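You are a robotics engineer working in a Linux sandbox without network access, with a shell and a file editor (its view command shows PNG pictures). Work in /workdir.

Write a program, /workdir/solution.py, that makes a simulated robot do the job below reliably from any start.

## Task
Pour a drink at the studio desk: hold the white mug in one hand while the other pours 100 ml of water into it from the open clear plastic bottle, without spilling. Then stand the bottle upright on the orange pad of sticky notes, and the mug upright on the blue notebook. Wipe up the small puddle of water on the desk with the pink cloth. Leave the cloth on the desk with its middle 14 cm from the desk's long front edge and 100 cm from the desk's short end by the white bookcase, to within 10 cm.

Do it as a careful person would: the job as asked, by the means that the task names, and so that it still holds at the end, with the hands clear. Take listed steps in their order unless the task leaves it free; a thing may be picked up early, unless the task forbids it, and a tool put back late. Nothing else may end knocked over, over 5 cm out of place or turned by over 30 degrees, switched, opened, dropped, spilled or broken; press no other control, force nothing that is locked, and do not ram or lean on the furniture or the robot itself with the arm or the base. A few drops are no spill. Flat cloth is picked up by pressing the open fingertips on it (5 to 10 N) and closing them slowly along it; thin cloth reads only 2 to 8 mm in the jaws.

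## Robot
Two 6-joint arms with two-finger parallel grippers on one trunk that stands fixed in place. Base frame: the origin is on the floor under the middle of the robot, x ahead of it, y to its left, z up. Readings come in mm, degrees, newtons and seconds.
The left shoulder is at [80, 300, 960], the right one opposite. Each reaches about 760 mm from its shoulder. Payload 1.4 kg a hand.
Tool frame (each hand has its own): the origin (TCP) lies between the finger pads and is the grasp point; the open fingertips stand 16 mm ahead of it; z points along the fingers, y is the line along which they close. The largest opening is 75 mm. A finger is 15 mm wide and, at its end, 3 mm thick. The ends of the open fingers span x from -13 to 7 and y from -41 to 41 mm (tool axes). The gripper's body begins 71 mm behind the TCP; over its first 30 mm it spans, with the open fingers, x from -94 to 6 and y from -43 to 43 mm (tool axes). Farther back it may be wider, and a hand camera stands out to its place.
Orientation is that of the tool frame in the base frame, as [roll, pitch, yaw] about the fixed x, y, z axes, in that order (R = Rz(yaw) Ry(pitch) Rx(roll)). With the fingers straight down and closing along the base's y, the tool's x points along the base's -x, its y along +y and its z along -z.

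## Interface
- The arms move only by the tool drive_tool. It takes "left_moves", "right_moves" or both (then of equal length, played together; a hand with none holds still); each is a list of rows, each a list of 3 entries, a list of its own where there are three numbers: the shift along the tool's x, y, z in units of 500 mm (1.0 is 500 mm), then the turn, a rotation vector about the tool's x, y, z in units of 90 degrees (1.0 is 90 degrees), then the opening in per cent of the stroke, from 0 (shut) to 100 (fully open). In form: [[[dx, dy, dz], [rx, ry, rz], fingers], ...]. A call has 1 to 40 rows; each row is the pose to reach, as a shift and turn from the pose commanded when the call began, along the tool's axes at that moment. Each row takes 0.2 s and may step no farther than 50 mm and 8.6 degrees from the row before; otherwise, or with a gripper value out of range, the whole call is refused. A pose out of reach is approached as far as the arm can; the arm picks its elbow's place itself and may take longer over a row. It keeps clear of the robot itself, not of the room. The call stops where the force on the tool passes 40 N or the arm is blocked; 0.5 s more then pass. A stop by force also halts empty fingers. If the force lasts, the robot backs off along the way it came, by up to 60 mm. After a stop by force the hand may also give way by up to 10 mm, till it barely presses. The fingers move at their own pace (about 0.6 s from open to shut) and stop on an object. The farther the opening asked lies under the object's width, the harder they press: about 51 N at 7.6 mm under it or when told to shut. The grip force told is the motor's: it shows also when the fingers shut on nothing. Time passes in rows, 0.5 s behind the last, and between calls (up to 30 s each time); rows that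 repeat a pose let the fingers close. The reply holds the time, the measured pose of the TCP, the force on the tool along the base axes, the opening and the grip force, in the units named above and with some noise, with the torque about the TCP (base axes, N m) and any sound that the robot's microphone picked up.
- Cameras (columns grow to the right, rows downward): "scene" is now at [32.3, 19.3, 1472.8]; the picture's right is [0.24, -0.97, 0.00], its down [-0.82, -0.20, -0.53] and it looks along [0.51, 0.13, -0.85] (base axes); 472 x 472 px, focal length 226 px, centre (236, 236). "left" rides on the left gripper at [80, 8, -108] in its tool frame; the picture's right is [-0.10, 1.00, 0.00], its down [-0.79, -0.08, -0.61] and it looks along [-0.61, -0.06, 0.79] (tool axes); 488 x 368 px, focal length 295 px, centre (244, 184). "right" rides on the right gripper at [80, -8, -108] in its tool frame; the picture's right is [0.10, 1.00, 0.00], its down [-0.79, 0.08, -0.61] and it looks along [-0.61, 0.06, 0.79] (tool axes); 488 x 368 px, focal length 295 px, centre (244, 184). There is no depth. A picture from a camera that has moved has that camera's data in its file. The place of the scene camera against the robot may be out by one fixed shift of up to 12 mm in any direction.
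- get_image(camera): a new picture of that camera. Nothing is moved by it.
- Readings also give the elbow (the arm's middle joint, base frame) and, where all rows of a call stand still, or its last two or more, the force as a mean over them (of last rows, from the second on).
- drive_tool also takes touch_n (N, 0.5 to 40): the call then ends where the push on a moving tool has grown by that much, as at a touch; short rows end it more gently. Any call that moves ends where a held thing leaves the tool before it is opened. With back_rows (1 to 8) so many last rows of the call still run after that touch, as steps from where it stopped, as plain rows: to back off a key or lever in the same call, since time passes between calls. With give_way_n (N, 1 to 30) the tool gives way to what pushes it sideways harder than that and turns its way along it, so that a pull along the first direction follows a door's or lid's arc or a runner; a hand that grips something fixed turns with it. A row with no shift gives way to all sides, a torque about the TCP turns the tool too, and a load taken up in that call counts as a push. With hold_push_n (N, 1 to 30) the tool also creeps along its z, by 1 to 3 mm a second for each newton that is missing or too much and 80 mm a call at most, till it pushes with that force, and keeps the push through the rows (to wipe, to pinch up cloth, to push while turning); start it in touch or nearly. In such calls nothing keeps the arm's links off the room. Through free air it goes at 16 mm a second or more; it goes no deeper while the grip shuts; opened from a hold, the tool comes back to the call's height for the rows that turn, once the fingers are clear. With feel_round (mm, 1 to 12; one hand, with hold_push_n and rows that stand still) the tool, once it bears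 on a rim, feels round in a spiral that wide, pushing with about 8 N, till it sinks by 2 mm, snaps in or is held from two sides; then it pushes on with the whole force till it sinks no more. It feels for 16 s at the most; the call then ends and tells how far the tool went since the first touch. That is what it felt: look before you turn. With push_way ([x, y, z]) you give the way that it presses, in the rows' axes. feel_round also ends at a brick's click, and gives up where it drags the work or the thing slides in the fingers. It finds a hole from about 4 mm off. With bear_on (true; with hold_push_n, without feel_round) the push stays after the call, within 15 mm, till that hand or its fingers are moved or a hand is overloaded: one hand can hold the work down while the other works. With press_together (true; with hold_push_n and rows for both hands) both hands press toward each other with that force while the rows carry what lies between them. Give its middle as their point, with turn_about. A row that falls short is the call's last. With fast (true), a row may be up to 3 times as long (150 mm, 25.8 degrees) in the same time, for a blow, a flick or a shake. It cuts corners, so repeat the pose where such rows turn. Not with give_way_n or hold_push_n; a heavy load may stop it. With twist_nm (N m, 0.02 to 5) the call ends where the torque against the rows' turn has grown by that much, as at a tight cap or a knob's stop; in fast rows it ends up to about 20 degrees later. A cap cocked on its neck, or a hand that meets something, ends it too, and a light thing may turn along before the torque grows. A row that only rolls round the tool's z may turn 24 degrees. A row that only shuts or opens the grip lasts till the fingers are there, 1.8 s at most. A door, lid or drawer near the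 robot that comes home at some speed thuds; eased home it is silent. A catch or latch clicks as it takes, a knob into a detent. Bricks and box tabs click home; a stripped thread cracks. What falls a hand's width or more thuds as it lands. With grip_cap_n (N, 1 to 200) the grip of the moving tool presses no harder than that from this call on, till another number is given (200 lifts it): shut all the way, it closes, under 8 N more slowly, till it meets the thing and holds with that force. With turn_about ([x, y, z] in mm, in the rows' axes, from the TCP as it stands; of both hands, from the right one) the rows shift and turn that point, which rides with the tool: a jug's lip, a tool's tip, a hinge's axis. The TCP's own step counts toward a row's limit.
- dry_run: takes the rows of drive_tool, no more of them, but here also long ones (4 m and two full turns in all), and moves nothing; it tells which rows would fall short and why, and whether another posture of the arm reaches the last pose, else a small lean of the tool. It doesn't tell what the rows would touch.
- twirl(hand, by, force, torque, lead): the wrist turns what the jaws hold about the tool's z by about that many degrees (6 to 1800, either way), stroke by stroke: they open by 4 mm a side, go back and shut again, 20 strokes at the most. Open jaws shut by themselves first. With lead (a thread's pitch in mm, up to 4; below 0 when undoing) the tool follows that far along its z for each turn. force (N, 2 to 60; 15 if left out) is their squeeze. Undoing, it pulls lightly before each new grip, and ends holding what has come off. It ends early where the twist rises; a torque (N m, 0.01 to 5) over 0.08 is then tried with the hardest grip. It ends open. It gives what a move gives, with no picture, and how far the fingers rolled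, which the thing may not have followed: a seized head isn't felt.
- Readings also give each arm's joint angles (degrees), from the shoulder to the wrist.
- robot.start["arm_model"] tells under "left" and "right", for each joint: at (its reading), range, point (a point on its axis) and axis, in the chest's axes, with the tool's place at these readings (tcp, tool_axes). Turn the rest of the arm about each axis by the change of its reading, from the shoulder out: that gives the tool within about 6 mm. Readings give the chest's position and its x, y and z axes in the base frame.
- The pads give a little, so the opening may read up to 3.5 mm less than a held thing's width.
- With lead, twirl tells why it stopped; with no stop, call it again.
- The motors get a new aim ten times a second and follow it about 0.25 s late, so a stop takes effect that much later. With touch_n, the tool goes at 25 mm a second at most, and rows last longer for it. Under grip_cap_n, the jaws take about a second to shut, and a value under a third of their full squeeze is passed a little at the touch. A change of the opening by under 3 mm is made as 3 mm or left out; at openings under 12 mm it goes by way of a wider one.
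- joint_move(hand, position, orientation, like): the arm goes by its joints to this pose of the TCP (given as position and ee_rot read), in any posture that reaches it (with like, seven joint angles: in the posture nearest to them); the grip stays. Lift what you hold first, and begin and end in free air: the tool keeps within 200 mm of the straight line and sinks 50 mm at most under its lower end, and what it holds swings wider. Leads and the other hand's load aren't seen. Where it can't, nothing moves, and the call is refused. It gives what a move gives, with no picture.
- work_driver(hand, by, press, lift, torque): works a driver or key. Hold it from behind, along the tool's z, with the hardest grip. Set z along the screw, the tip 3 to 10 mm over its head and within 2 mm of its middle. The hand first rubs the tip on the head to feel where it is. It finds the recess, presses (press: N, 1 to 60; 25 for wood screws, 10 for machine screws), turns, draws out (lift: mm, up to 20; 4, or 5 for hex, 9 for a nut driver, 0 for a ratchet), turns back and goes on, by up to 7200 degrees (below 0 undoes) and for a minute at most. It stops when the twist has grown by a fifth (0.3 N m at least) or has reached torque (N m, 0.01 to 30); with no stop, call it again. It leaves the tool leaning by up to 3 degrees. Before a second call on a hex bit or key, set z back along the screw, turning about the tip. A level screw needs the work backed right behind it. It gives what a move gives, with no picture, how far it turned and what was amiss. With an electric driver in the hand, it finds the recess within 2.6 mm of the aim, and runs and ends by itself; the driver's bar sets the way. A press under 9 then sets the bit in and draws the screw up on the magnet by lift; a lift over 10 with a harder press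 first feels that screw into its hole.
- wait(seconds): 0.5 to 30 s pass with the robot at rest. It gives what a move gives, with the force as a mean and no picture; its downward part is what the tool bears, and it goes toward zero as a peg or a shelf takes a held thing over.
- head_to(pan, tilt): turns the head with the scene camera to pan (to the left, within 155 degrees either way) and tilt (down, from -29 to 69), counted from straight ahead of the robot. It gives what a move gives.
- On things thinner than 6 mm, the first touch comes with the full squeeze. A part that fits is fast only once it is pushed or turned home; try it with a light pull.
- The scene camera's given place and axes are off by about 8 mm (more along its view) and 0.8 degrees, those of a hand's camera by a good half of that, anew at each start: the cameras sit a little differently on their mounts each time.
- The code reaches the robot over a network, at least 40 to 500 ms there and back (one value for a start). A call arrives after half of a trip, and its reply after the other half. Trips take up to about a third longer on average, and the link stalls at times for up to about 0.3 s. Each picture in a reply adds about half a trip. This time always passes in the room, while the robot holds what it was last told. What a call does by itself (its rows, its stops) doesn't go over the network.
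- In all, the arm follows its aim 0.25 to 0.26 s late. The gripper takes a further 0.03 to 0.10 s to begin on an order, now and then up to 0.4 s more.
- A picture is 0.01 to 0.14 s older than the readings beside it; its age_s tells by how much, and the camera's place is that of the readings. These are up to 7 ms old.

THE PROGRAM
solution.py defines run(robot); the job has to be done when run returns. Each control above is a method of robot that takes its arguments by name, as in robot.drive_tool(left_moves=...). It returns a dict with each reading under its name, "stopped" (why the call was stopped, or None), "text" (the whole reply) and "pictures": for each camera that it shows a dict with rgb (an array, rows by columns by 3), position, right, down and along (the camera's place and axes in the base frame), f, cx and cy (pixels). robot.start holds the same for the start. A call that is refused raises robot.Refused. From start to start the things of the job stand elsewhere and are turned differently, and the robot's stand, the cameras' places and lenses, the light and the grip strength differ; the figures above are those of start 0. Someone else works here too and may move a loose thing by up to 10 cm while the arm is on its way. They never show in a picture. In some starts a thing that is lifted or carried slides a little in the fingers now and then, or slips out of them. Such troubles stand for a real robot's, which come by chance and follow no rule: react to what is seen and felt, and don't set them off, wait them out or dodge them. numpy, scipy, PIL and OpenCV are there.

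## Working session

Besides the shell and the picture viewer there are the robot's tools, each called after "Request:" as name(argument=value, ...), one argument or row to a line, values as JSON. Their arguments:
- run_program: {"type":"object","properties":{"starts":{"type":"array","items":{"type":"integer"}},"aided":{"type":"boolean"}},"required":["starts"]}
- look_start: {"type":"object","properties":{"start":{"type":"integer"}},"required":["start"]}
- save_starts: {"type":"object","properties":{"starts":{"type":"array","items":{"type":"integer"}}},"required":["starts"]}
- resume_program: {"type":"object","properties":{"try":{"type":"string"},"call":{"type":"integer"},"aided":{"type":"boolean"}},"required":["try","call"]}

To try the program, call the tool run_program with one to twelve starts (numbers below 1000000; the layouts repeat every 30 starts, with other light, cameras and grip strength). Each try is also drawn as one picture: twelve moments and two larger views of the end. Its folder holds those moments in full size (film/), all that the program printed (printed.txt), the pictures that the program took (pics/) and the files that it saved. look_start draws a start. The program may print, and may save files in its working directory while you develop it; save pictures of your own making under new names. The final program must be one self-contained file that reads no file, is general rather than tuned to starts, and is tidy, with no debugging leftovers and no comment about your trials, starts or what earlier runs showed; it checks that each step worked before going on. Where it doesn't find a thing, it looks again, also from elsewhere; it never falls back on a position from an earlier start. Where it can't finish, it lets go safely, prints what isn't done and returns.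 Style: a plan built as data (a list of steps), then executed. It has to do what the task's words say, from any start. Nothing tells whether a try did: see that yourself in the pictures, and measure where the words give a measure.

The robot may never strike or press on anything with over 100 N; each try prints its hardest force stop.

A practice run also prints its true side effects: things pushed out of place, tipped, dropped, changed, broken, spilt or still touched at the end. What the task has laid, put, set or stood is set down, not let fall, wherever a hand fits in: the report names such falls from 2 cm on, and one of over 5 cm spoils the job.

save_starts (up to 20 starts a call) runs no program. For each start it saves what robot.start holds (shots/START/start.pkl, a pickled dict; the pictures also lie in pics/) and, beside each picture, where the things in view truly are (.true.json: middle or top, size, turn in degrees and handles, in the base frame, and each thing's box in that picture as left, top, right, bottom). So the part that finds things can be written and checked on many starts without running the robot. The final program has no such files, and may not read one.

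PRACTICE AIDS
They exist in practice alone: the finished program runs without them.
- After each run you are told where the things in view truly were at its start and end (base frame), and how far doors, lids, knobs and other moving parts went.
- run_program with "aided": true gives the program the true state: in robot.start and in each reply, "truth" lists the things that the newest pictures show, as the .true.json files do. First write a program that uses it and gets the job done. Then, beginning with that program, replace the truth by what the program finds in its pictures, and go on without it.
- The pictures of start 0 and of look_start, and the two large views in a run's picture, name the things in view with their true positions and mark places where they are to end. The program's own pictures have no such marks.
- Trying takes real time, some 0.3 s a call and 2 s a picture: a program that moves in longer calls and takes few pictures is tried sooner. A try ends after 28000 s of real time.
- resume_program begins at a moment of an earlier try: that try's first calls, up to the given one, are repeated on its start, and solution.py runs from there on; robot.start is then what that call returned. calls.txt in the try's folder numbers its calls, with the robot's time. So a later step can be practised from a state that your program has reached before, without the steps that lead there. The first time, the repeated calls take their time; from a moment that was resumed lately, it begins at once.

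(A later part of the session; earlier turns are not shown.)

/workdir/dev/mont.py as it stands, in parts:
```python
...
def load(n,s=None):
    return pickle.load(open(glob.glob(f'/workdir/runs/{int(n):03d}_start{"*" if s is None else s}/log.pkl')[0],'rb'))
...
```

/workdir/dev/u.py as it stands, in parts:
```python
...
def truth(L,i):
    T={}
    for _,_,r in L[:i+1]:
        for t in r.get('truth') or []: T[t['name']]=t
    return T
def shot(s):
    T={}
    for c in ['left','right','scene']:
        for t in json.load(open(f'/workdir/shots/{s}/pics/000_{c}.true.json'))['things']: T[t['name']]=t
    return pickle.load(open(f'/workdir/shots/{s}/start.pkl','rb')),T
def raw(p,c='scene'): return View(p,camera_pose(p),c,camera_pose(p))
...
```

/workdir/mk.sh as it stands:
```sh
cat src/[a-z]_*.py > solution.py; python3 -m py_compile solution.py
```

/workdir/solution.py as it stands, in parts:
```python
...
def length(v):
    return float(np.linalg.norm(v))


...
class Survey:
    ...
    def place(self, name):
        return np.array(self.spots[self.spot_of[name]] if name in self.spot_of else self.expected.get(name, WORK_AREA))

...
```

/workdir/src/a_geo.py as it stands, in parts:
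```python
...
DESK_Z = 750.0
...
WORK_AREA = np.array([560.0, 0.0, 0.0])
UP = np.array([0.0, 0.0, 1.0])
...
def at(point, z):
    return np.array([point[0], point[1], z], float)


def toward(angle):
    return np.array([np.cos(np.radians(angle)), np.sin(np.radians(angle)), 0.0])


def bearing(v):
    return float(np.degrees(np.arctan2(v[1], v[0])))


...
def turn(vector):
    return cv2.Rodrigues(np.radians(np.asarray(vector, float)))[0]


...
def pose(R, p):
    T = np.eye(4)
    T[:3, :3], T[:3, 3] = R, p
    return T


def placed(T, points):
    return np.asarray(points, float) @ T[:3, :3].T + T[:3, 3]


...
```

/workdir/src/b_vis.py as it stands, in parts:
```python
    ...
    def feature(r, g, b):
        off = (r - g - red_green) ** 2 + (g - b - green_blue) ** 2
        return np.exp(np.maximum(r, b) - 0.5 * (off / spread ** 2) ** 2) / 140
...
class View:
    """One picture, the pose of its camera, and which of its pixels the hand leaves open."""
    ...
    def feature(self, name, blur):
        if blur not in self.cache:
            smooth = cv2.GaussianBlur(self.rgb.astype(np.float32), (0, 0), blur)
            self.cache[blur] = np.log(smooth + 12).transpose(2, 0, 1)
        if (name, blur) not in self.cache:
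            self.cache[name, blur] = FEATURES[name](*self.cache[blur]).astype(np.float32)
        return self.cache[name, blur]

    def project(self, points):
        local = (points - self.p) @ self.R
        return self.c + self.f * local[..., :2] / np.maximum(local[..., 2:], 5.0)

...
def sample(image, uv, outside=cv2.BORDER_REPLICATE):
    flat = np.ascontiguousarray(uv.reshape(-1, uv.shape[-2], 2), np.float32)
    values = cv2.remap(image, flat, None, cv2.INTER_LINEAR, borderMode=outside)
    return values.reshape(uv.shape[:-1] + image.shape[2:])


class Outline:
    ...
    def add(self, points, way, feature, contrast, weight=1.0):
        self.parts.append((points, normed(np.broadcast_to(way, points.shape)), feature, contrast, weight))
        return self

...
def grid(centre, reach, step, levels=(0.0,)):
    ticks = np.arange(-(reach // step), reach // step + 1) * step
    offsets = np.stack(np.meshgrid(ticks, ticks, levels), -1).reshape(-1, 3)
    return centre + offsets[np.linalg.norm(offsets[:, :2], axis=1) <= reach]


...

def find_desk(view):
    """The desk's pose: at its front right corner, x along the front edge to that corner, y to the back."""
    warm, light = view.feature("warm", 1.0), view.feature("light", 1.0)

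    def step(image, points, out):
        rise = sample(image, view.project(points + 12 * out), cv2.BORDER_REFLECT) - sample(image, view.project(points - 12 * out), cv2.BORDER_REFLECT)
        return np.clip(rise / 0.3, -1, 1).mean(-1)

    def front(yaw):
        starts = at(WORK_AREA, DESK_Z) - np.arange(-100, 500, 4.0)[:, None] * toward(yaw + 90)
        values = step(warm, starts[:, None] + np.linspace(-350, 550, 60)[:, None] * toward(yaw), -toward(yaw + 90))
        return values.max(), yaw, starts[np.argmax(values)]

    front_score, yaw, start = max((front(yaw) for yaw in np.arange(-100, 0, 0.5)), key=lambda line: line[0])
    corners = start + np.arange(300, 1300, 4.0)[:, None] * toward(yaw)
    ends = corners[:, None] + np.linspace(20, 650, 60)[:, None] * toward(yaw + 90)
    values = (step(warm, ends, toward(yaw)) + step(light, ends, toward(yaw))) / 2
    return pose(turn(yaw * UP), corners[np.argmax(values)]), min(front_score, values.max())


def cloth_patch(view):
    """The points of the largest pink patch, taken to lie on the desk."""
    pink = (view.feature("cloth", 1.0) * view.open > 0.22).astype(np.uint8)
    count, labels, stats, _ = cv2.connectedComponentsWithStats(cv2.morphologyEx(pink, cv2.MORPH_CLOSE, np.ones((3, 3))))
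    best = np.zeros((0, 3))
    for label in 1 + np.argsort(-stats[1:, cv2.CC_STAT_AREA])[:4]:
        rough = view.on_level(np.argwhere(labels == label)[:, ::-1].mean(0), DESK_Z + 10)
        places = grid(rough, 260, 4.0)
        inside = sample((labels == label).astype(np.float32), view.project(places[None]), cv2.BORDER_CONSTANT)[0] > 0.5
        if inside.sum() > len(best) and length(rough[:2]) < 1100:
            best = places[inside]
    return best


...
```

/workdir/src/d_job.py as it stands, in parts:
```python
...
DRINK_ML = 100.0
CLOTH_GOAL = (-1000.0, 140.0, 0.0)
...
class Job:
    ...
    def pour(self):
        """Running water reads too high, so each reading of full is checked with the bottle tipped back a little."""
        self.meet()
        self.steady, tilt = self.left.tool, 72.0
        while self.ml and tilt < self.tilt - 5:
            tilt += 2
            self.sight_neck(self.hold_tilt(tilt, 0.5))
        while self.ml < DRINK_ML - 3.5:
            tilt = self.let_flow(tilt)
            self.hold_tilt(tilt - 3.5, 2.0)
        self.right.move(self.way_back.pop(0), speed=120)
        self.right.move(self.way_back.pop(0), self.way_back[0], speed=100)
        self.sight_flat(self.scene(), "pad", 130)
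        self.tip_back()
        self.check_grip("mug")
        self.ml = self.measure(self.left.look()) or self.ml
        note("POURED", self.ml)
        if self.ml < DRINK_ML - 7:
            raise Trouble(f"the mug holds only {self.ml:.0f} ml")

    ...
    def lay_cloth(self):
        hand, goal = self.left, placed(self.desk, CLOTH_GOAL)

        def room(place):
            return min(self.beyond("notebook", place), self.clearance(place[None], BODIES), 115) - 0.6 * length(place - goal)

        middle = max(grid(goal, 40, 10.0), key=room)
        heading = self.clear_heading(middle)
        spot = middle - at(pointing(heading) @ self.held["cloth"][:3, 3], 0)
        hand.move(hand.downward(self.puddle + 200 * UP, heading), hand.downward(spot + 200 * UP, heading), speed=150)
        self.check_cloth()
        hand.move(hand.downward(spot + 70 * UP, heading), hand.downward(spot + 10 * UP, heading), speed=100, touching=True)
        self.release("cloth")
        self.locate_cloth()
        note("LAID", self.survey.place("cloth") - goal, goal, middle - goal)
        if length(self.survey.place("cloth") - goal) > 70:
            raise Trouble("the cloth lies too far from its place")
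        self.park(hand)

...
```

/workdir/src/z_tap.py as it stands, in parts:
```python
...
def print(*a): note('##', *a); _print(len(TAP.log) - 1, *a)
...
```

Request:
run_program(
  starts=[3,21,7,8],
  aided=true,
)

```text
start 3: the program ran to its end; ended at 334 s after 210 calls; force stops 0; side effects: none; picture: runs/016_start3/film.png
truly, at the start (base frame, mm): mug middle [518.0, 124.0, 797.0], turned 171.0 degrees; water bottle middle [627.0, -76.0, 856.0], turned 28.0 degrees; sticky notes middle [812.0, -173.0, 755.0], turned 68.0 degrees; blue notebook middle [346.0, 205.0, 758.0], turned -45.0 degrees; pink microfibre cloth middle [516.0, 594.0, 756.0], its own corners [[428.0, 523.0, 752.0], [438.0, 519.0, 754.0], [440.0, 519.0, 757.0], [434.0, 533.0, 763.0]], 28% lying open; desk side leaf top [785.0, -233.0, 750.0], turned -45.0 degrees; notebook cover middle [346.0, 205.0, 767.0], turned to -0.0 degrees (shut 0.0, open 178.0); ratchet screwdriver middle [295.0, 398.0, 768.0], turned -123.0 degrees; bit case lid middle [290.0, 481.0, 763.0], turned to -0.0 degrees (shut 0.0, open 150.0); bit case middle [290.0, 481.0, 756.0], turned -72.0 degrees; knob controller middle [234.0, 618.0, 832.0], turned -46.0 degrees; tenth encoder knob middle [211.0, 613.0, 842.0], turned to -0.0 degrees (shut -140.0, open 140.0); sixth encoder knob middle [227.0, 629.0, 856.0], turned to -0.0 degrees (shut -140.0, open 140.0); controller stand middle [242.0, 621.0, 820.0], turned -45.0 degrees; second encoder knob middle [243.0, 644.0, 870.0], turned to -0.0 degrees (shut -140.0, open 140.0); thirteenth encoder knob middle [177.0, 616.0, 828.0], turned to -0.0 degrees (shut -140.0, open 140.0)
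truly, at the end (base frame, mm): mug middle [328.0, 212.0, 815.0], turned 174.0 degrees; water bottle middle [807.0, -173.0, 866.0], turned 16.0 degrees; sticky notes middle [812.0, -173.0, 755.0], turned 68.0 degrees; blue notebook middle [346.0, 205.0, 758.0], turned -45.0 degrees; pink microfibre cloth middle [474.0, 76.0, 768.0], its own corners [[403.0, 92.0, 751.0], [398.0, 17.0, 751.0], [399.0, 15.0, 754.0], [396.0, 31.0, 762.0]], 19% lying open; desk side leaf top [785.0, -233.0, 750.0], turned -45.0 degrees; controller plug middle [308.0, 596.0, 856.0], turned 44.0 degrees; twelfth encoder knob middle [245.0, 577.0, 842.0], turned to -0.0 degrees (shut -140.0, open 140.0); bit case lid middle [290.0, 481.0, 763.0], turned to -0.0 degrees (shut 0.0, open 150.0); ratchet screwdriver middle [295.0, 398.0, 768.0], turned -123.0 degrees; bit case middle [290.0, 481.0, 756.0], turned -72.0 degrees; knob controller middle [234.0, 618.0, 832.0], turned -46.0 degrees; controller stand middle [242.0, 621.0, 820.0], turned -45.0 degrees; spare lead plug middle [435.0, 579.0, 753.0], turned 64.0 degrees; notebook cover middle [346.0, 205.0, 767.0], turned to -0.0 degrees (shut 0.0, open 178.0); controller cord middle [457.0, 680.0, 778.0]
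truly, parts that move: notebook cover turns from 0 (shut) to 178 (open) degrees: -0 at the start, -0 to -0 on the way, -0 at the end; bit case lid turns from 0 (shut) to 150 (open) degrees: -0 at the start, -0 to -0 on the way, -0 at the end; tenth encoder knob turns from -140 (shut) to 140 (open) degrees: -0 at the start, -0 to -0 on the way, -0 at the end; sixth encoder knob turns from -140 (shut) to 140 (open) degrees: -0 at the start, -0 to -0 on the way, -0 at the end; second encoder knob turns from -140 (shut) to 140 (open) degrees: -0 at the start, -0 to -0 on the way, -0 at the end; thirteenth encoder knob turns from -140 (shut) to 140 (open) degrees: -0 at the start, -0 to -0 on the way, -0 at the end; first encoder knob turns from -140 (shut) to 140 (open) degrees: -0 at the start, -0 to -0 on the way, -0 at the end; fifth encoder knob turns from -140 (shut) to 140 (open) degrees: -0 at the start, -0 to -0 on the way, -0 at the end
210 Done; the mug holds about 97 ml.

start 21: the program ran to its end; ended at 374 s after 231 calls; force stops 0; side effects: none; picture: runs/016_start21/film.png
truly, at the start (base frame, mm): mug middle [601.0, 166.0, 797.0], turned -56.0 degrees; water bottle middle [738.0, -24.0, 856.0], turned -134.0 degrees; sticky notes middle [626.0, -127.0, 755.0], turned -55.0 degrees; blue notebook middle [390.0, 225.0, 758.0], turned 107.0 degrees; pink microfibre cloth middle [516.0, 664.0, 756.0], its own corners [[428.0, 594.0, 752.0], [438.0, 590.0, 754.0], [440.0, 589.0, 757.0], [434.0, 604.0, 763.0]], 28% lying open; desk side leaf top [785.0, -163.0, 750.0], turned -45.0 degrees; notebook cover middle [390.0, 226.0, 767.0], turned to -0.0 degrees (shut 0.0, open 178.0); ratchet screwdriver middle [295.0, 469.0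, 768.0], turned -123.0 degrees; battery charger middle [771.0, 163.0, 765.0], turned -45.0 degrees; knob controller middle [234.0, 689.0, 832.0], turned -46.0 degrees; lid middle [728.0, 64.0, 756.0], turned -45.0 degrees; controller stand middle [242.0, 692.0, 820.0], turned -45.0 degrees; marker pen middle [827.0, 332.0, 759.0], turned 43.0 degrees
truly, at the end (base frame, mm): mug middle [390.0, 204.0, 815.0], turned -105.0 degrees; water bottle middle [632.0, -126.0, 866.0], turned -144.0 degrees; sticky notes middle [626.0, -127.0, 755.0], turned -55.0 degrees; blue notebook middle [390.0, 225.0, 758.0], turned 107.0 degrees; pink microfibre cloth middle [447.0, 66.0, 765.0], its own corners [[356.0, 65.0, 751.0], [357.0, 80.0, 751.0], [351.0, 74.0, 758.0], [359.0, 89.0, 769.0]], 22% lying open; desk side leaf top [785.0, -163.0, 750.0], turned -45.0 degrees; ratchet screwdriver middle [295.0, 469.0, 768.0], turned -123.0 degrees; bit case lid middle [290.0, 551.0, 763.0], turned to -0.0 degrees (shut 0.0, open 150.0); bit case middle [290.0, 552.0, 756.0], turned -72.0 degrees; notebook cover middle [390.0, 226.0, 767.0], turned to -0.0 degrees (shut 0.0, open 178.0)
truly, parts that move: notebook cover turns from 0 (shut) to 178 (open) degrees: -0 at the start, -0 to -0 on the way, -0 at the end; bit case lid turns from 0 (shut) to 150 (open) degrees: -0 at the start, -0 to -0 on the way, -0 at the end; charger switch slides from 0 (shut) to 10 (open) mm: 0 at the start, 0 to 0 on the way, 0 at the end; tape record key slides from 0 (shut) to 4 (open) mm: -0 at the start, -0 to -0 on the way, -0 at the end; tape play key slides from 0 (shut) to 4 (open) mm: -0 at the start, -0 to -0 on the way, -0 at the end; fourteenth encoder knob turns from -140 (shut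) to 140 (open) degrees: -0 at the start, -0 to -0 on the way, -0 at the end; fourth encoder knob turns from -140 (shut) to 140 (open) degrees: -0 at the start, -0 to -0 on the way, -0 at the end; eighth encoder knob turns from -140 (shut) to 140 (open) degrees: -0 at the start, -0 to -0 on the way, -0 at the end
25 pour 100 ml into the mug: the mug is no longer where it was
231 Done; the mug holds about 98 ml.

start 7: the program ran to its end; ended at 432 s after 248 calls; force stops 0; side effects: none; picture: runs/016_start7/film.png
truly, at the start (base frame, mm): mug middle [582.0, 22.0, 797.0], turned -48.0 degrees; water bottle middle [637.0, -88.0, 856.0], turned -36.0 degrees; sticky notes middle [568.0, -217.0, 755.0], turned 47.0 degrees; blue notebook middle [276.0, 116.0, 758.0], turned 68.0 degrees; pink microfibre cloth middle [481.0, 558.0, 756.0], its own corners [[393.0, 487.0, 752.0], [403.0, 483.0, 754.0], [404.0, 483.0, 757.0], [399.0, 498.0, 763.0]], 28% lying open; desk side leaf top [750.0, -269.0, 750.0], turned -45.0 degrees; ratchet screwdriver middle [259.0, 363.0, 768.0], turned -123.0 degrees; bit case lid middle [255.0, 445.0, 763.0], turned to -0.0 degrees (shut 0.0, open 150.0); bit case middle [255.0, 445.0, 756.0], turned -72.0 degrees; notebook cover middle [276.0, 116.0, 767.0], turned to -0.0 degrees (shut 0.0, open 178.0); knob controller middle [199.0, 583.0, 832.0], turned -46.0 degrees; controller stand middle [207.0, 586.0, 820.0], turned -45.0 degrees; lid middle [693.0, -42.0, 756.0], turned -45.0 degrees; marker pen middle [792.0, 226.0, 759.0], turned 43.0 degrees; battery charger middle [735.0, 57.0, 765.0], turned -45.0 degrees; charger switch middle [723.0, 13.0, 775.0], slid to 0.0 (shut 0.0, open 10.0)
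truly, at the end (base frame, mm): mug middle [282.0, 107.0, 815.0], turned -45.0 degrees; water bottle middle [575.0, -222.0, 866.0], turned -47.0 degrees; sticky notes middle [568.0, -217.0, 755.0], turned 47.0 degrees; blue notebook middle [276.0, 116.0, 758.0], turned 68.0 degrees; pink microfibre cloth middle [465.0, -7.0, 766.0], its own corners [[379.0, -72.0, 758.0], [398.0, -84.0, 759.0], [401.0, -90.0, 760.0], [403.0, -84.0, 782.0]], 18% lying open; desk side leaf top [750.0, -269.0, 750.0], turned -45.0 degrees; controller plug middle [273.0, 561.0, 856.0], turned 44.0 degrees; bit case lid middle [255.0, 445.0, 763.0], turned to -0.0 degrees (shut 0.0, open 150.0); bit case middle [255.0, 445.0, 756.0], turned -72.0 degrees; knob controller middle [199.0, 583.0, 832.0], turned -46.0 degrees; ratchet screwdriver middle [259.0, 363.0, 768.0], turned -123.0 degrees; spare lead plug middle [399.0, 542.0, 753.0], turned 61.0 degrees; controller stand middle [207.0, 586.0, 820.0], turned -45.0 degrees; controller cord middle [421.0, 645.0, 778.0]; notebook cover middle [276.0, 116.0, 767.0], turned to -0.0 degrees (shut 0.0, open 178.0)
truly, parts that move: bit case lid turns from 0 (shut) to 150 (open) degrees: -0 at the start, -0 to -0 on the way, -0 at the end; notebook cover turns from 0 (shut) to 178 (open) degrees: -0 at the start, -0 to -0 on the way, -0 at the end; charger switch slides from 0 (shut) to 10 (open) mm: 0 at the start, 0 to 0 on the way, 0 at the end; backslash key slides from 0 (shut) to 1 (open) mm: -0 at the start, -0 to -0 on the way, -0 at the end; delete key slides from 0 (shut) to 1 (open) mm: -0 at the start, -0 to -0 on the way, -0 at the end; right key slides from 0 (shut) to 1 (open) mm: -0 at the start, -0 to -0 on the way, -0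 at the end; fourth encoder knob turns from -140 (shut) to 140 (open) degrees: -0 at the start, -0 to -0 on the way, -0 at the end; eighth encoder knob turns from -140 (shut) to 140 (open) degrees: -0 at the start, -0 to -0 on the way, -0 at the end
248 Done; the mug holds about 98 ml.

start 8: the program ran to its end; ended at 378 s after 219 calls; force stops 0; side effects: none; picture: runs/016_start8/film.png
truly, at the start (base frame, mm): mug middle [465.0, 79.0, 797.0], turned 57.0 degrees; water bottle middle [524.0, -46.0, 856.0], turned 80.0 degrees; sticky notes middle [645.0, -98.0, 755.0], turned 76.0 degrees; blue notebook middle [335.0, 235.0, 758.0], turned 16.0 degrees; pink microfibre cloth middle [481.0, 629.0, 756.0], its own corners [[393.0, 558.0, 752.0], [403.0, 554.0, 754.0], [404.0, 554.0, 757.0], [399.0, 569.0, 763.0]], 28% lying open; desk side leaf top [750.0, -198.0, 750.0], turned -45.0 degrees; notebook cover middle [335.0, 235.0, 767.0], turned to -0.0 degrees (shut 0.0, open 178.0); ratchet screwdriver middle [259.0, 434.0, 768.0], turned -123.0 degrees; battery charger middle [735.0, 127.0, 765.0], turned -45.0 degrees; knob controller middle [199.0, 654.0, 832.0], turned -46.0 degrees; charger switch middle [723.0, 83.0, 775.0], slid to 0.0 (shut 0.0, open 10.0); marker pen middle [792.0, 297.0, 759.0], turned 43.0 degrees; controller stand middle [207.0, 656.0, 820.0], turned -45.0 degrees; lid middle [693.0, 28.0, 756.0], turned -45.0 degrees
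truly, at the end (base frame, mm): mug middle [335.0, 254.0, 815.0], turned 105.0 degrees; water bottle middle [640.0, -98.0, 866.0], turned 70.0 degrees; sticky notes middle [645.0, -98.0, 755.0], turned 76.0 degrees; blue notebook middle [335.0, 235.0, 758.0], turned 16.0 degrees; pink microfibre cloth middle [451.0, 51.0, 767.0], its own corners [[354.0, 28.0, 751.0], [359.0, 33.0, 755.0], [361.0, 24.0, 758.0], [364.0, 46.0, 765.0]], 17% lying open; desk side leaf top [750.0, -198.0, 750.0], turned -45.0 degrees; ratchet screwdriver middle [259.0, 434.0, 768.0], turned -123.0 degrees; bit case lid middle [255.0, 516.0, 763.0], turned to -0.0 degrees (shut 0.0, open 150.0); bit case middle [255.0, 516.0, 756.0], turned -72.0 degrees; notebook cover middle [335.0, 235.0, 767.0], turned to -0.0 degrees (shut 0.0, open 178.0); controller cord middle [421.0, 715.0, 778.0]
truly, parts that move: notebook cover turns from 0 (shut) to 178 (open) degrees: -0 at the start, -0 to -0 on the way, -0 at the end; charger switch slides from 0 (shut) to 10 (open) mm: 0 at the start, 0 to 0 on the way, 0 at the end; bit case lid turns from 0 (shut) to 150 (open) degrees: -0 at the start, -0 to -0 on the way, -0 at the end; fourth encoder knob turns from -140 (shut) to 140 (open) degrees: -0 at the start, -0 to -0 on the way, -0 at the end; eighth encoder knob turns from -140 (shut) to 140 (open) degrees: -0 at the start, -0 to -0 on the way, -0 at the end; twelfth encoder knob turns from -140 (shut) to 140 (open) degrees: -0 at the start, -0 to -0 on the way, -0 at the end; third encoder knob turns from -140 (shut) to 140 (open) degrees: -0 at the start, -0 to -0 on the way, -0 at the end; tape record key slides from 0 (shut) to 4 (open) mm: -0 at the start, -0 to -0 on the way, -0 at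 the end
219 Done; the mug holds about 99 ml.
```

```bash
cd /workdir && python3 dev/rep.py 16 && python3 - <<'E'
import numpy as np
for s,leaf,c in ((3,(785,-233),(474,76)),(21,(785,-163),(447,66)),(7,(750,-269),(465,-7)),(8,(750,-198),(451,51))):
    print(s,np.array(c)-np.array(leaf)-(-283,283))
E
```

```text
== 3 | grasp ['119.04 90'] | stood ['-31.03', '-72.19'] | pud ['0.56 0.31'] ['0.12'] | laid [' 9.5  9.9 10. ']
  pour 86:13 87:30 88:51 88:69 88:76 88:83 88:83 89:90 89:94 89:91 89:96 89:101 86:98 -> ['97.17'] final ['100.06 0.71 0.64 1/1'] pushed 1.1 neck min 0.63 mug min 0.57 bottle min 0.45
== 7 | grasp ['92.01 70', '65.51 85'] | stood ['-31.34', '-73.94'] | pud ['0.5 0.25'] ['0.18'] | laid [' 17.  -17.6  10. ']
  pour 89:14 90:31 91:55 91:59 92:78 92:84 92:82 92:97 89:95 92:95 93:105 89:97 -> ['98.14'] final ['97.17 0.75 0.78 0/0'] pushed 2.0 neck min 0.72 mug min 0.68 bottle min 0.5
   230 !! drive_tool stopped in row 12 (left hand): the held thing left the tool; the commanded pose is now the measured one None
== 8 | grasp ['108.75 90'] | stood ['-28.14', '-73.8'] | pud ['0.61 0.21'] ['0.15'] | laid [' 16.4 -50.4  10. ']
  pour 88:22 89:45 89:51 90:65 90:75 90:81 90:83 91:91 91:97 87:94 91:95 91:100 88:97 -> ['99.1'] final ['96.21 0.68 0.8 1/0'] pushed 1.4 neck min 0.65 mug min 0.68 bottle min 0.54
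   201 !! drive_tool stopped in row 12 (left hand): the held thing left the tool; the commanded pose is now the measured one None
== 21 | grasp ['177.16 90', '167.65 90'] | stood ['-36.61', '-70.76'] | pud ['0.5 0.3'] ['0.13'] | laid ['-19.  -62.5  10. ']
  pour 89:14 90:36 91:44 92:64 92:78 92:75 92:84 92:92 92:98 89:94 92:95 92:100 89:97 -> ['98.14'] final ['96.21 0.57 0.66 1/0'] pushed 1.8 neck min 0.66 mug min 0.62 bottle min 0.5
   25 ## pour 100 ml into the mug: the mug is no longer where it was
3 [-28  26]
21 [-55 -54]
7 [ -2 -21]
8 [-16 -34]
```

View /workdir/runs/016_start21/film.png

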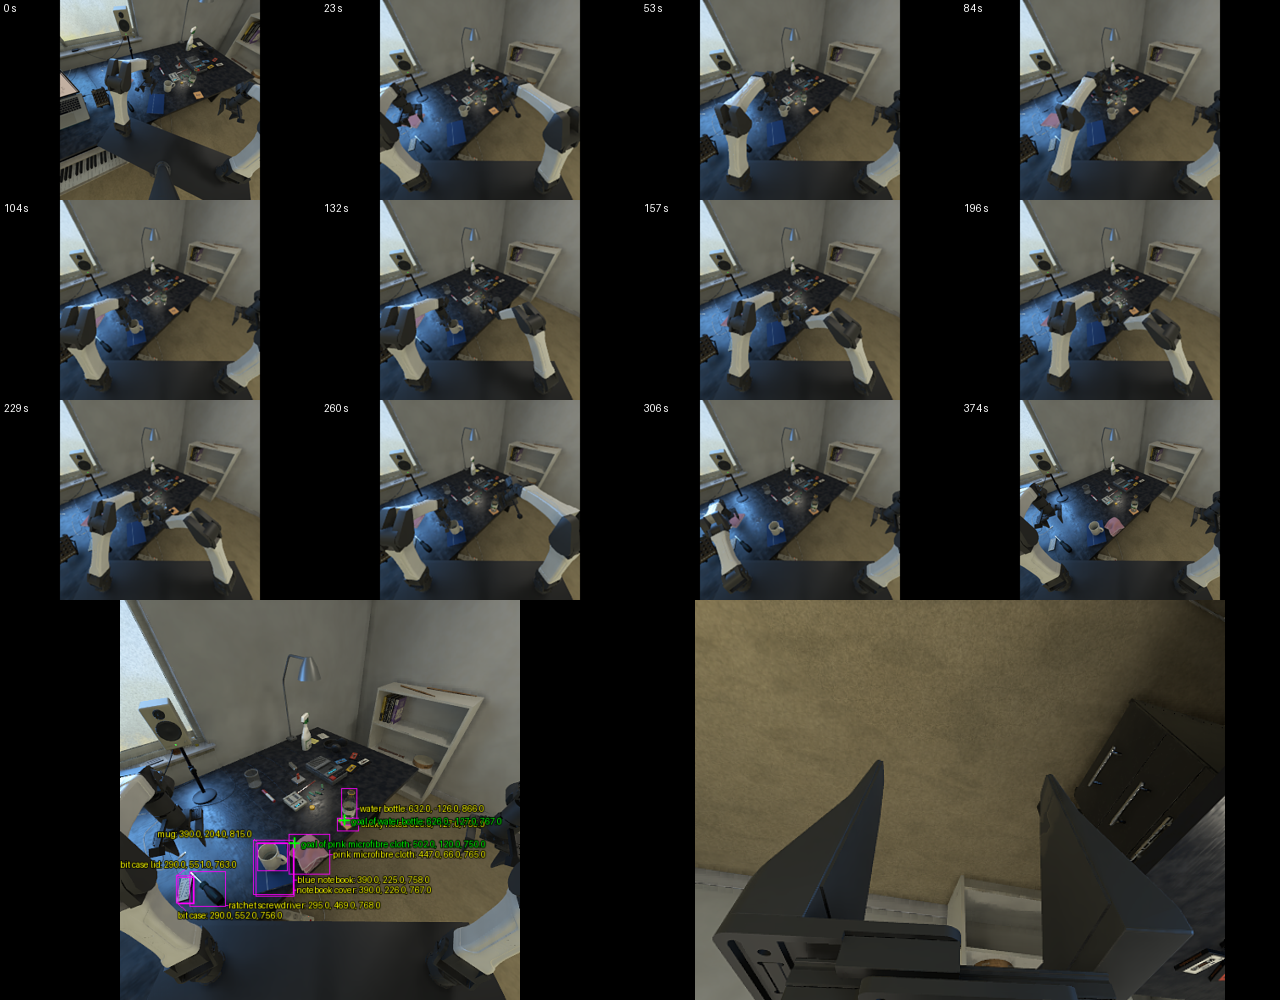

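```bash
cd /workdir && for s in 3 21 7 8; do echo == $s; grep -A30 PUDDLE runs/016_start$s/notes.txt | cut -c1-170; done; sed -n 200,204p runs/016_start8/calls.txt | cut -c1-200
```

```text
== 3
184 PUDDLE [518.2 342.5 750. ] 0.56 0.31
186 cloth left 24096 [515.1 589.6 760. ]
188 cloth left 22752 [519.8 589.1 760. ]
190 cloth left 20160 [523.7 592.6 760. ]
193 pinch 6.8 [-1.1 -0.2  2.2] [4.3, 2.9, 7.5]
198 wiped 6.5 [1.2 2.2 7.7] [-7.9, -1.0, 5.0]
201 LEFT 0.12
209 cloth left 15648 [489.8  71.5 760. ]
209 LAID [ 9.5  9.9 10. ] [480.3  61.5 750. ] [0. 0. 0.]
210 ## Done; the mug holds about 97 ml.
== 21
205 PUDDLE [511.1 412.3 750. ] 0.5 0.3
207 cloth left 22224 [513.9 654.7 760. ]
209 cloth left 22656 [524.5 665.6 760. ]
211 cloth left 20768 [516.1 665.8 760. ]
214 pinch 7.8 [0.6 3.1 2.7] [-0.1, -0.1, 7.5]
219 wiped 7.4 [-4.6  2.2  7.2] [-6.3, -0.9, 3.3]
222 LEFT 0.13
230 cloth left 18336 [462.4  69.1 760. ]
230 LAID [-19.  -62.5  10. ] [481.3 131.6 750. ] [  0. -40.   0.]
231 ## Done; the mug holds about 98 ml.
== 7
221 PUDDLE [476.  307.5 750. ] 0.5 0.25
223 cloth left 22320 [472.2 562.9 760. ]
225 cloth left 23008 [476.8 558.  760. ]
227 cloth left 20064 [482.5 562.1 760. ]
230 !! drive_tool stopped in row 12 (left hand): the held thing left the tool; the commanded pose is now the measured one None
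231 pinch 7.0 [-4.4 -3.7  3.1] [2.9, 2.0, 0.8]
236 wiped 6.7 [-2.7  3.3  5.1] [-6.2, -0.2, 3.9]
239 LEFT 0.18
247 cloth left 17424 [472.2 -10.9 760. ]
247 LAID [ 17.  -17.6  10. ] [455.2   6.7 750. ] [ 10. -10.   0.]
248 ## Done; the mug holds about 98 ml.
== 8
192 PUDDLE [483.  384.3 750. ] 0.61 0.21
194 cloth left 21536 [487.3 626.5 760. ]
196 cloth left 22928 [486.3 630.5 760. ]
198 cloth left 20352 [489.9 635.3 760. ]
201 !! drive_tool stopped in row 12 (left hand): the held thing left the tool; the commanded pose is now the measured one None
202 pinch 7.5 [2.4 1.6 8.2] [-4.1, -3.1, 1.2]
207 wiped 7.0 [-5.3  0.7  5.8] [-4.9, -2.0, 3.6]
210 LEFT 0.15
218 cloth left 16128 [460.5  48.6 760. ]
218 LAID [ 16.4 -50.4  10. ] [444.  99. 750.] [  0. -40.   0.]
219 ## Done; the mug holds about 99 ml.
200 307.5 s drive_tool
201 318.1 s drive_tool
202 319.9 s drive_tool
203 323.0 s drive_tool
204 328.2 s drive_tool
```

```bash
cd /workdir && cat dev/u.py | head -60
```

```text
import sys,json,time,pickle,glob; sys.path.insert(0,'/workdir/dev')
from mont import load,mont,lab,rect
for _f in sorted(glob.glob('/workdir/src/[a-y]_*.py')): exec(compile(open(_f).read(),_f,'exec'))
np.set_printoptions(precision=1, suppress=True, linewidth=200)
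def truth(L,i):
    T={}
    for _,_,r in L[:i+1]:
        for t in r.get('truth') or []: T[t['name']]=t
    return T
def shot(s):
    T={}
    for c in ['left','right','scene']:
        for t in json.load(open(f'/workdir/shots/{s}/pics/000_{c}.true.json'))['things']: T[t['name']]=t
    return pickle.load(open(f'/workdir/shots/{s}/start.pkl','rb')),T
def raw(p,c='scene'): return View(p,camera_pose(p),c,camera_pose(p))
def mug_axis(t): return at(t['centre'], 0) - 19 * toward(t['yaw'])
def dots(im,v,P,k,col=(0,0,255),r=16):
    for u in np.clip(v.project(np.asarray(P,float)),-1e4,1e4): cv2.circle(im,tuple(np.round(((u+.5)*k-.5)*16).astype(int)),r,col,-1,cv2.LINE_AA,4)
def show(im,v,shape,R,c,k,col=(0,0,255)):
    for P,*_ in shape.parts: dots(im,v,P@R.T+c,k,col)
def show_fit(im,v,name,fit,k):
    th=THINGS[name]; show(im,v,th.shape if hasattr(th,'shape') else th.outline(seen_from(v,fit.centre,fit.axes[:,2])),fit.axes,fit.centre,k)
def big(v,k): return cv2.resize(v.rgb[:,:,::-1],None,fx=k,fy=k,interpolation=cv2.INTER_CUBIC)
def crop(im,u,k,w,h):
    M=np.float32([[1,0,w/2-u[0]*k],[0,1,h/2-u[1]*k]]); return cv2.warpAffine(im,np.round(M),(w,h))
```

```bash
cd /workdir && cat > dev/desk.py <<'E'
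exec(open('/workdir/dev/u.py').read())
import re
for d in sorted(glob.glob('/workdir/runs/01[2-6]_start*')):
    try: N=open(d+'/notes.txt').read()
    except: continue
    m=[l for l in N.splitlines() if ' LAID ' in l]
    if not m: continue
    g=np.array(m[-1].split('[')[2].split(']')[0].split(),float)
    L=pickle.load(open(d+'/log.pkl','rb')); T=truth(L,len(L)-1)
    leaf=np.array(T['desk side leaf top']['centre'] if 'centre' in T['desk side leaf top'] else T['desk side leaf top']['top'])
    R=turn(-45*UP)
    i=[i for i,(n,kw,r) in enumerate(L) if n=='get_image' and kw['camera']=='scene'][0]
    D,sc=find_desk(raw(L[i][2]['pictures']['scene']))
    goal=leaf+(-283,283,0)
    print(d[-12:],(g-goal)@R,'raw',(placed(D,CLOTH_GOAL)-goal)@R,round(bearing(D[:3,0]),1),round(sc,2),'corner',(D[:3,3]-leaf)@R)
print(T['desk side leaf top'])
E
python3 dev/desk.py
```

```text
Traceback (most recent call last):
  File "/workdir/dev/desk.py", line 10, in <module>
    leaf=np.array(T['desk side leaf top']['centre'] if 'centre' in T['desk side leaf top'] else T['desk side leaf top']['top'])
                                                                   ~^^^^^^^^^^^^^^^^^^^^^^
KeyError: 'desk side leaf top'
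```

```bash
cd /workdir && python3 - <<'E'
exec(open('/workdir/dev/u.py').read())
S,T=shot(21); print([ (k,v) for k,v in T.items() if 'desk' in k])
E
sed -i "s/T=truth(L,len(L)-1)/T=shot(int(d.split('start')[1]))[1]/; s/T\['desk side leaf top'\]/T['desk side leaf']/g" dev/desk.py; python3 dev/desk.py
```

```text
[('desk side leaf', {'name': 'desk side leaf', 'top': [785.0, -163.0, 750.0], 'size': [1120.0, 250.0], 'yaw': -45.0})]
/014_start20 [ 0.4 -6.3  0. ] raw [44.5 -6.6  0. ] -44.5 0.71 corner [ 645.4 -137.9    0. ]
s/014_start5 [-24.7  12.7   0. ] raw [ 2.2 14.4  0. ] -47.0 0.71 corner [ 596.5 -160.4    0. ]
/015_start11 [-0.9 -9.1  0. ] raw [30.3  2.4  0. ] -43.0 0.65 corner [ 634.4 -102.6    0. ]
/015_start13 [ 4.7 -5.4  0. ] raw [-15.9   7.1   0. ] -44.5 0.66 corner [ 585.  -124.2    0. ]
s/015_start2 [-30.5  -1.2   0. ] raw [-6.6 11.   0. ] -44.5 0.61 corner [ 594.3 -120.3    0. ]
s/015_start5 [-29.1  13.6   0. ] raw [ 7.  17.1  0. ] -46.0 0.68 corner [ 604.2 -140.4    0. ]
/016_start21 [-22.8  -6.4   0. ] raw [-10.4 -17.    0. ] -44.5 0.68 corner [ 590.6 -148.3    0. ]
s/016_start3 [-23.5  -7.2   0. ] raw [0.4 5.7 0. ] -45.0 0.68 corner [ 600.1 -134.3    0. ]
s/016_start7 [ -3.2 -13.5   0. ] raw [-11.  -21.7   0. ] -44.0 0.7 corner [ 591.1 -144.2    0. ]
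s/016_start8 [-26.2  -6.4   0. ] raw [-26.1   1.7   0. ] -45.0 0.65 corner [ 573.6 -138.3    0. ]
{'name': 'desk side leaf', 'top': [750.0, -198.0, 750.0], 'size': [1120.0, 250.0], 'yaw': -45.0}
```

```bash
cd /workdir && cat > dev/desk2.py <<'E'
exec(open('/workdir/dev/u.py').read())
ims=[]
for d in ['016_start21','016_start3','016_start7','016_start8']:
    L=pickle.load(open(f'/workdir/runs/{d}/log.pkl','rb')); T=shot(int(d.split('start')[1]))[1]
    leaf=np.array(T['desk side leaf']['top']); R=turn(-45*UP)
    i=[i for i,(n,kw,r) in enumerate(L) if n=='get_image' and kw['camera']=='scene'][0]
    v=raw(L[i][2]['pictures']['scene'])
    xs,ys=np.meshgrid(np.arange(300,800,1.5),np.arange(700,-200,-1.5))
    P=leaf+np.stack([xs,ys,0*xs],-1)@R.T
    im=sample(v.rgb[:,:,::-1].copy(),v.project(P))
    im=np.clip(255*(im/255.)**0.6,0,255).astype(np.uint8)
    cv2.line(im,(200,0),(200,600),(0,0,255),1); cv2.line(im,(0,560),(333,560),(0,0,255),1)
    ims.append(im)
cv2.imwrite('v/m.png',np.hstack(ims))
E
python3 dev/desk2.py
```

```text
(no output)
```

View /workdir/v/m.png

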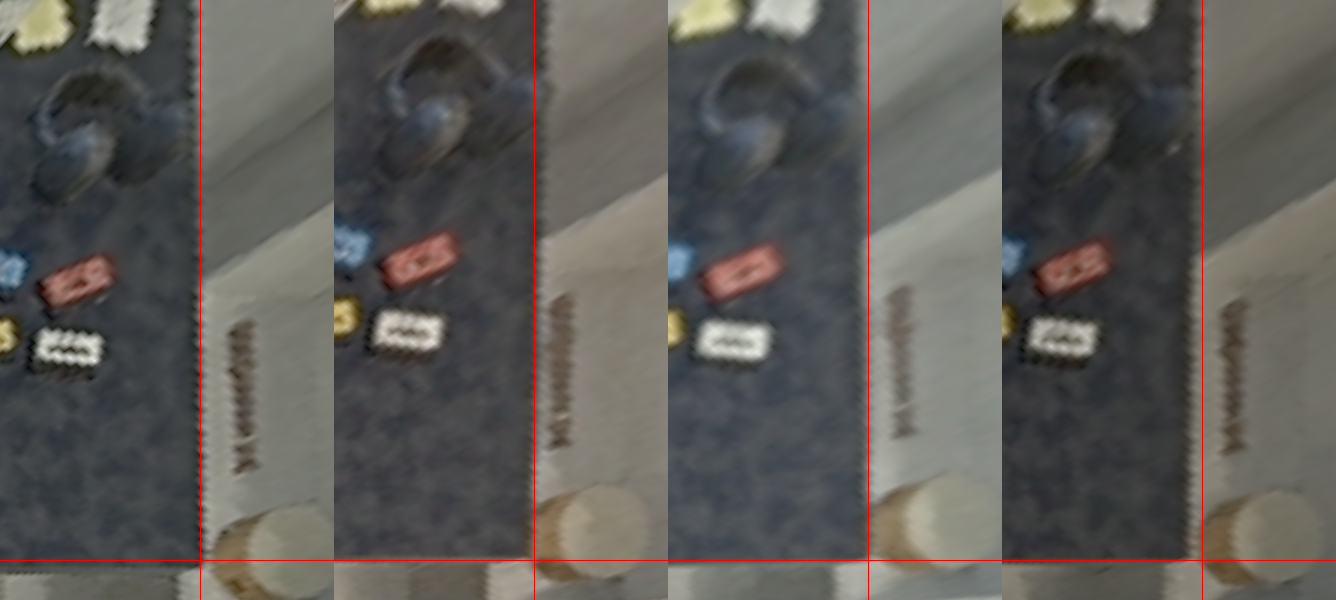

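```bash
cd /workdir && cat > dev/desk3.py <<'E'
exec(open('/workdir/dev/u.py').read())
def fd(view, mode):
    warm, light = view.feature("warm", 1.0), view.feature("light", 1.0)
    def step(image, points, out):
        rise = sample(image, view.project(points + 12 * out), cv2.BORDER_REFLECT) - sample(image, view.project(points - 12 * out), cv2.BORDER_REFLECT)
        return (np.clip(rise / 0.3, -1, 1) if mode == 0 else np.tanh(rise / 0.3)).mean(-1)
    def crest(places, values):
        if mode == 0: return places[np.argmax(values)]
        return places[(values > 0.7 * values.max()) & (np.abs(np.arange(len(values)) - np.argmax(values)) < 10)].mean(0)
    def front(yaw):
        starts = at(WORK_AREA, DESK_Z) - np.arange(-100, 500, 4.0)[:, None] * toward(yaw + 90)
        values = step(warm, starts[:, None] + np.linspace(-350, 550, 60)[:, None] * toward(yaw), -toward(yaw + 90))
        return values.max(), yaw, crest(starts, values)
    front_score, yaw, start = max((front(yaw) for yaw in np.arange(-100, 0, 0.5)), key=lambda line: line[0])
    corners = start + np.arange(300, 1300, 4.0)[:, None] * toward(yaw)
    ends = corners[:, None] + np.linspace(20, 650, 60)[:, None] * toward(yaw + 90)
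    values = (step(warm, ends, toward(yaw)) + step(light, ends, toward(yaw))) / 2
    return pose(turn(yaw * UP), crest(corners, values)), min(front_score, values.max())
R=turn(-45*UP)
for d in sorted(glob.glob('/workdir/runs/01[3-6]_start*')):
    try: L=pickle.load(open(d+'/log.pkl','rb')); N=pickle.load(open(d+'/notes.pkl','rb'))
    except: continue
    T=shot(int(d.split('start')[1]))[1]; goal=np.array(T['desk side leaf']['top'])+(-283,283,0)
    I=[i for i,(n,kw,r) in enumerate(L) if n=='get_image' and kw['camera']=='scene']
    if not I or I[0]>6: continue
    pic=L[I[0]][2]['pictures']['scene']; v=raw(pic)
    cal=[kw for i,t,kw in N if t=='sight' and kw['camera']=='scene' and i>20]
    v2=None
    if cal: v2=View(pic,cal[0]['T'],'scene',None)
    out=[]
    for vv in (v,v2):
        if vv is None: continue
        for m in (0,1):
            D,sc=fd(vv,m); out.append(f"{((placed(D,CLOTH_GOAL)-goal)@R)[:2]} {bearing(D[:3,0]):.1f} {sc:.2f}")
    print(d[-11:],' | '.join(out))
E
python3 dev/desk3.py
```

```text
013_start11 [30.3  2.4] -43.0 0.65 | [27.6 10.2] -44.5 0.66
013_start20 [44.5 -6.6] -44.5 0.70 | [44.4 -0.6] -44.5 0.63
/013_start5 [ 2.2 14.4] -47.0 0.71 | [10.5 11.6] -46.5 0.66
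/013_start7 [-11.  -21.7] -44.0 0.70 | [ -5.7 -12.9] -44.5 0.64
014_start20 [44.5 -6.6] -44.5 0.71 | [44.4 -0.6] -44.5 0.64 | [-11.5 -11.1] -44.5 0.70 | [-9.6 -4.3] -45.0 0.65
/014_start5 [ 2.2 14.4] -47.0 0.71 | [12.9 11. ] -46.0 0.65 | [-32.7  12.8] -45.5 0.69 | [-29.1  11.7] -46.0 0.65
015_start11 [30.3  2.4] -43.0 0.65 | [30.7  5.7] -43.5 0.63 | [-8.9 -9.4] -43.5 0.69 | [-4.7 -3.7] -44.0 0.65
015_start13 [-15.9   7.1] -44.5 0.66 | [-9.4  0.4] -44.0 0.59 | [ 0.6 -1.5] -44.0 0.65 | [ 4.2 -2.8] -44.5 0.59
/015_start2 [-6.6 11. ] -44.5 0.61 | [-8.1 12.2] -45.0 0.58 | [-30.5   2.8] -44.5 0.63 | [-28.5   2.8] -44.5 0.58
/015_start5 [ 7.  17.1] -46.0 0.68 | [12.9 11. ] -46.0 0.64 | [-29.6  10.6] -46.5 0.70 | [-21.2   9.5] -46.0 0.64
016_start21 [-10.4 -17. ] -44.5 0.68 | [-2.1 -9.8] -45.0 0.64 | [-26.5  -5.2] -44.5 0.69 | [-22.1   2.2] -45.0 0.64
/016_start3 [0.4 5.7] -45.0 0.68 | [-1.6 10.3] -45.5 0.63 | [-31.5  -7.3] -44.5 0.69 | [-29.6  -0.3] -45.0 0.63
/016_start7 [-11.  -21.7] -44.0 0.70 | [ -5.7 -12.9] -44.5 0.64 | [-3.2 -9.5] -44.0 0.69 | [ 2.6 -1.4] -44.0 0.64
/016_start8 [-26.1   1.7] -45.0 0.65 | [-20.1   5.7] -45.0 0.60 | [-26.1  -6.3] -45.0 0.65 | [-20.1  -0.3] -45.0 0.60
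```

```bash
cd /workdir && python3 - <<'E'
import re
p='src/b_vis.py'; s=open(p).read()
old=s[s.index('def find_desk'):s.index('def cloth_patch')]
new='''def find_desk(view):
    """The desk's pose: at its front right corner, x along the front edge to that corner, y to the back."""
    warm, light = view.feature("warm", 1.0), view.feature("light", 1.0)

    def step(image, points, out):
        outside, inside = (sample(image, view.project(points + way * out), cv2.BORDER_REFLECT) for way in (12, -12))
        return np.tanh((outside - inside) / 0.3).mean(-1)

    def crest(places, values):
        near = np.linalg.norm(places - places[np.argmax(values)], axis=1) < 40
        return places[near & (values >= values.max() - 0.2)].mean(0)

    def front(yaw):
        starts = at(WORK_AREA, DESK_Z) - np.arange(-100, 500, 4.0)[:, None] * toward(yaw + 90)
        values = step(warm, starts[:, None] + np.linspace(-350, 550, 60)[:, None] * toward(yaw), -toward(yaw + 90))
        return values.max(), yaw, crest(starts, values)

    front_score, yaw, start = max((front(yaw) for yaw in np.arange(-100, 0, 0.5)), key=lambda line: line[0])
    corners = start + np.arange(300, 1300, 4.0)[:, None] * toward(yaw)
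    ends = corners[:, None] + np.linspace(20, 650, 60)[:, None] * toward(yaw + 90)
    values = (step(warm, ends, toward(yaw)) + step(light, ends, toward(yaw))) / 2
    return pose(turn(yaw * UP), crest(corners, values)), min(front_score, values.max())


'''
s=s.replace(old,new); open(p,'w').write(s)
p='src/d_job.py'; s=open(p).read()
s=s.replace('''        middle = max(grid(goal, 40, 10.0), key=room)
''','''        middle = max(placed(self.desk, [np.add(CLOTH_GOAL, (x, y, 0)) for x in range(-30, 41, 10) for y in (0, 10, 20)]), key=room)
''')
s=s.replace('while self.ml < DRINK_ML - 3.5:','while self.ml < DRINK_ML - 2.5:')
s=s.replace('if length(self.survey.place("cloth") - goal) > 70:','if length(self.survey.place("cloth") - goal) > 65:')
open(p,'w').write(s)
E
cat > fin.sh <<'E'
# builds the final file: no tap, no notes
cat src/[a-y]_*.py | grep -vE '^\s*(if [^:]*: )?(note|keep|final_note)\(' > solution.py; python3 -m py_compile solution.py
E
sh fin.sh; grep -nE 'note\(|keep\(|off\(' solution.py; python3 -m pyflakes solution.py 2>&1 | head; sh mk.sh
python3 - <<'E'
exec(open('/workdir/dev/u.py').read())
R=turn(-45*UP)
for d in sorted(glob.glob('/workdir/runs/01[5-6]_start*')):
    L=pickle.load(open(d+'/log.pkl','rb'))
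    T=shot(int(d.split('start')[1]))[1]; goal=np.array(T['desk side leaf']['top'])+(-283,283,0)
    I=[i for i,(n,kw,r) in enumerate(L) if n=='get_image' and kw['camera']=='scene']
    D,sc=find_desk(raw(L[I[0]][2]['pictures']['scene'])); print(((placed(D,CLOTH_GOAL)-goal)@R)[:2],round(sc,2),end='; ')
E
```

```text
python3.13: No module named pyflakes
[30.7  5.7] 0.63; [-7.4  0.4] 0.59; [-8.1 10.2] 0.58; [12.9 11. ] 0.64; [-2.1 -9.8] 0.64; [-3.6 10.4] 0.63; [ -5.7 -12.9] 0.64; [-20.1   3.7] 0.6; 
```

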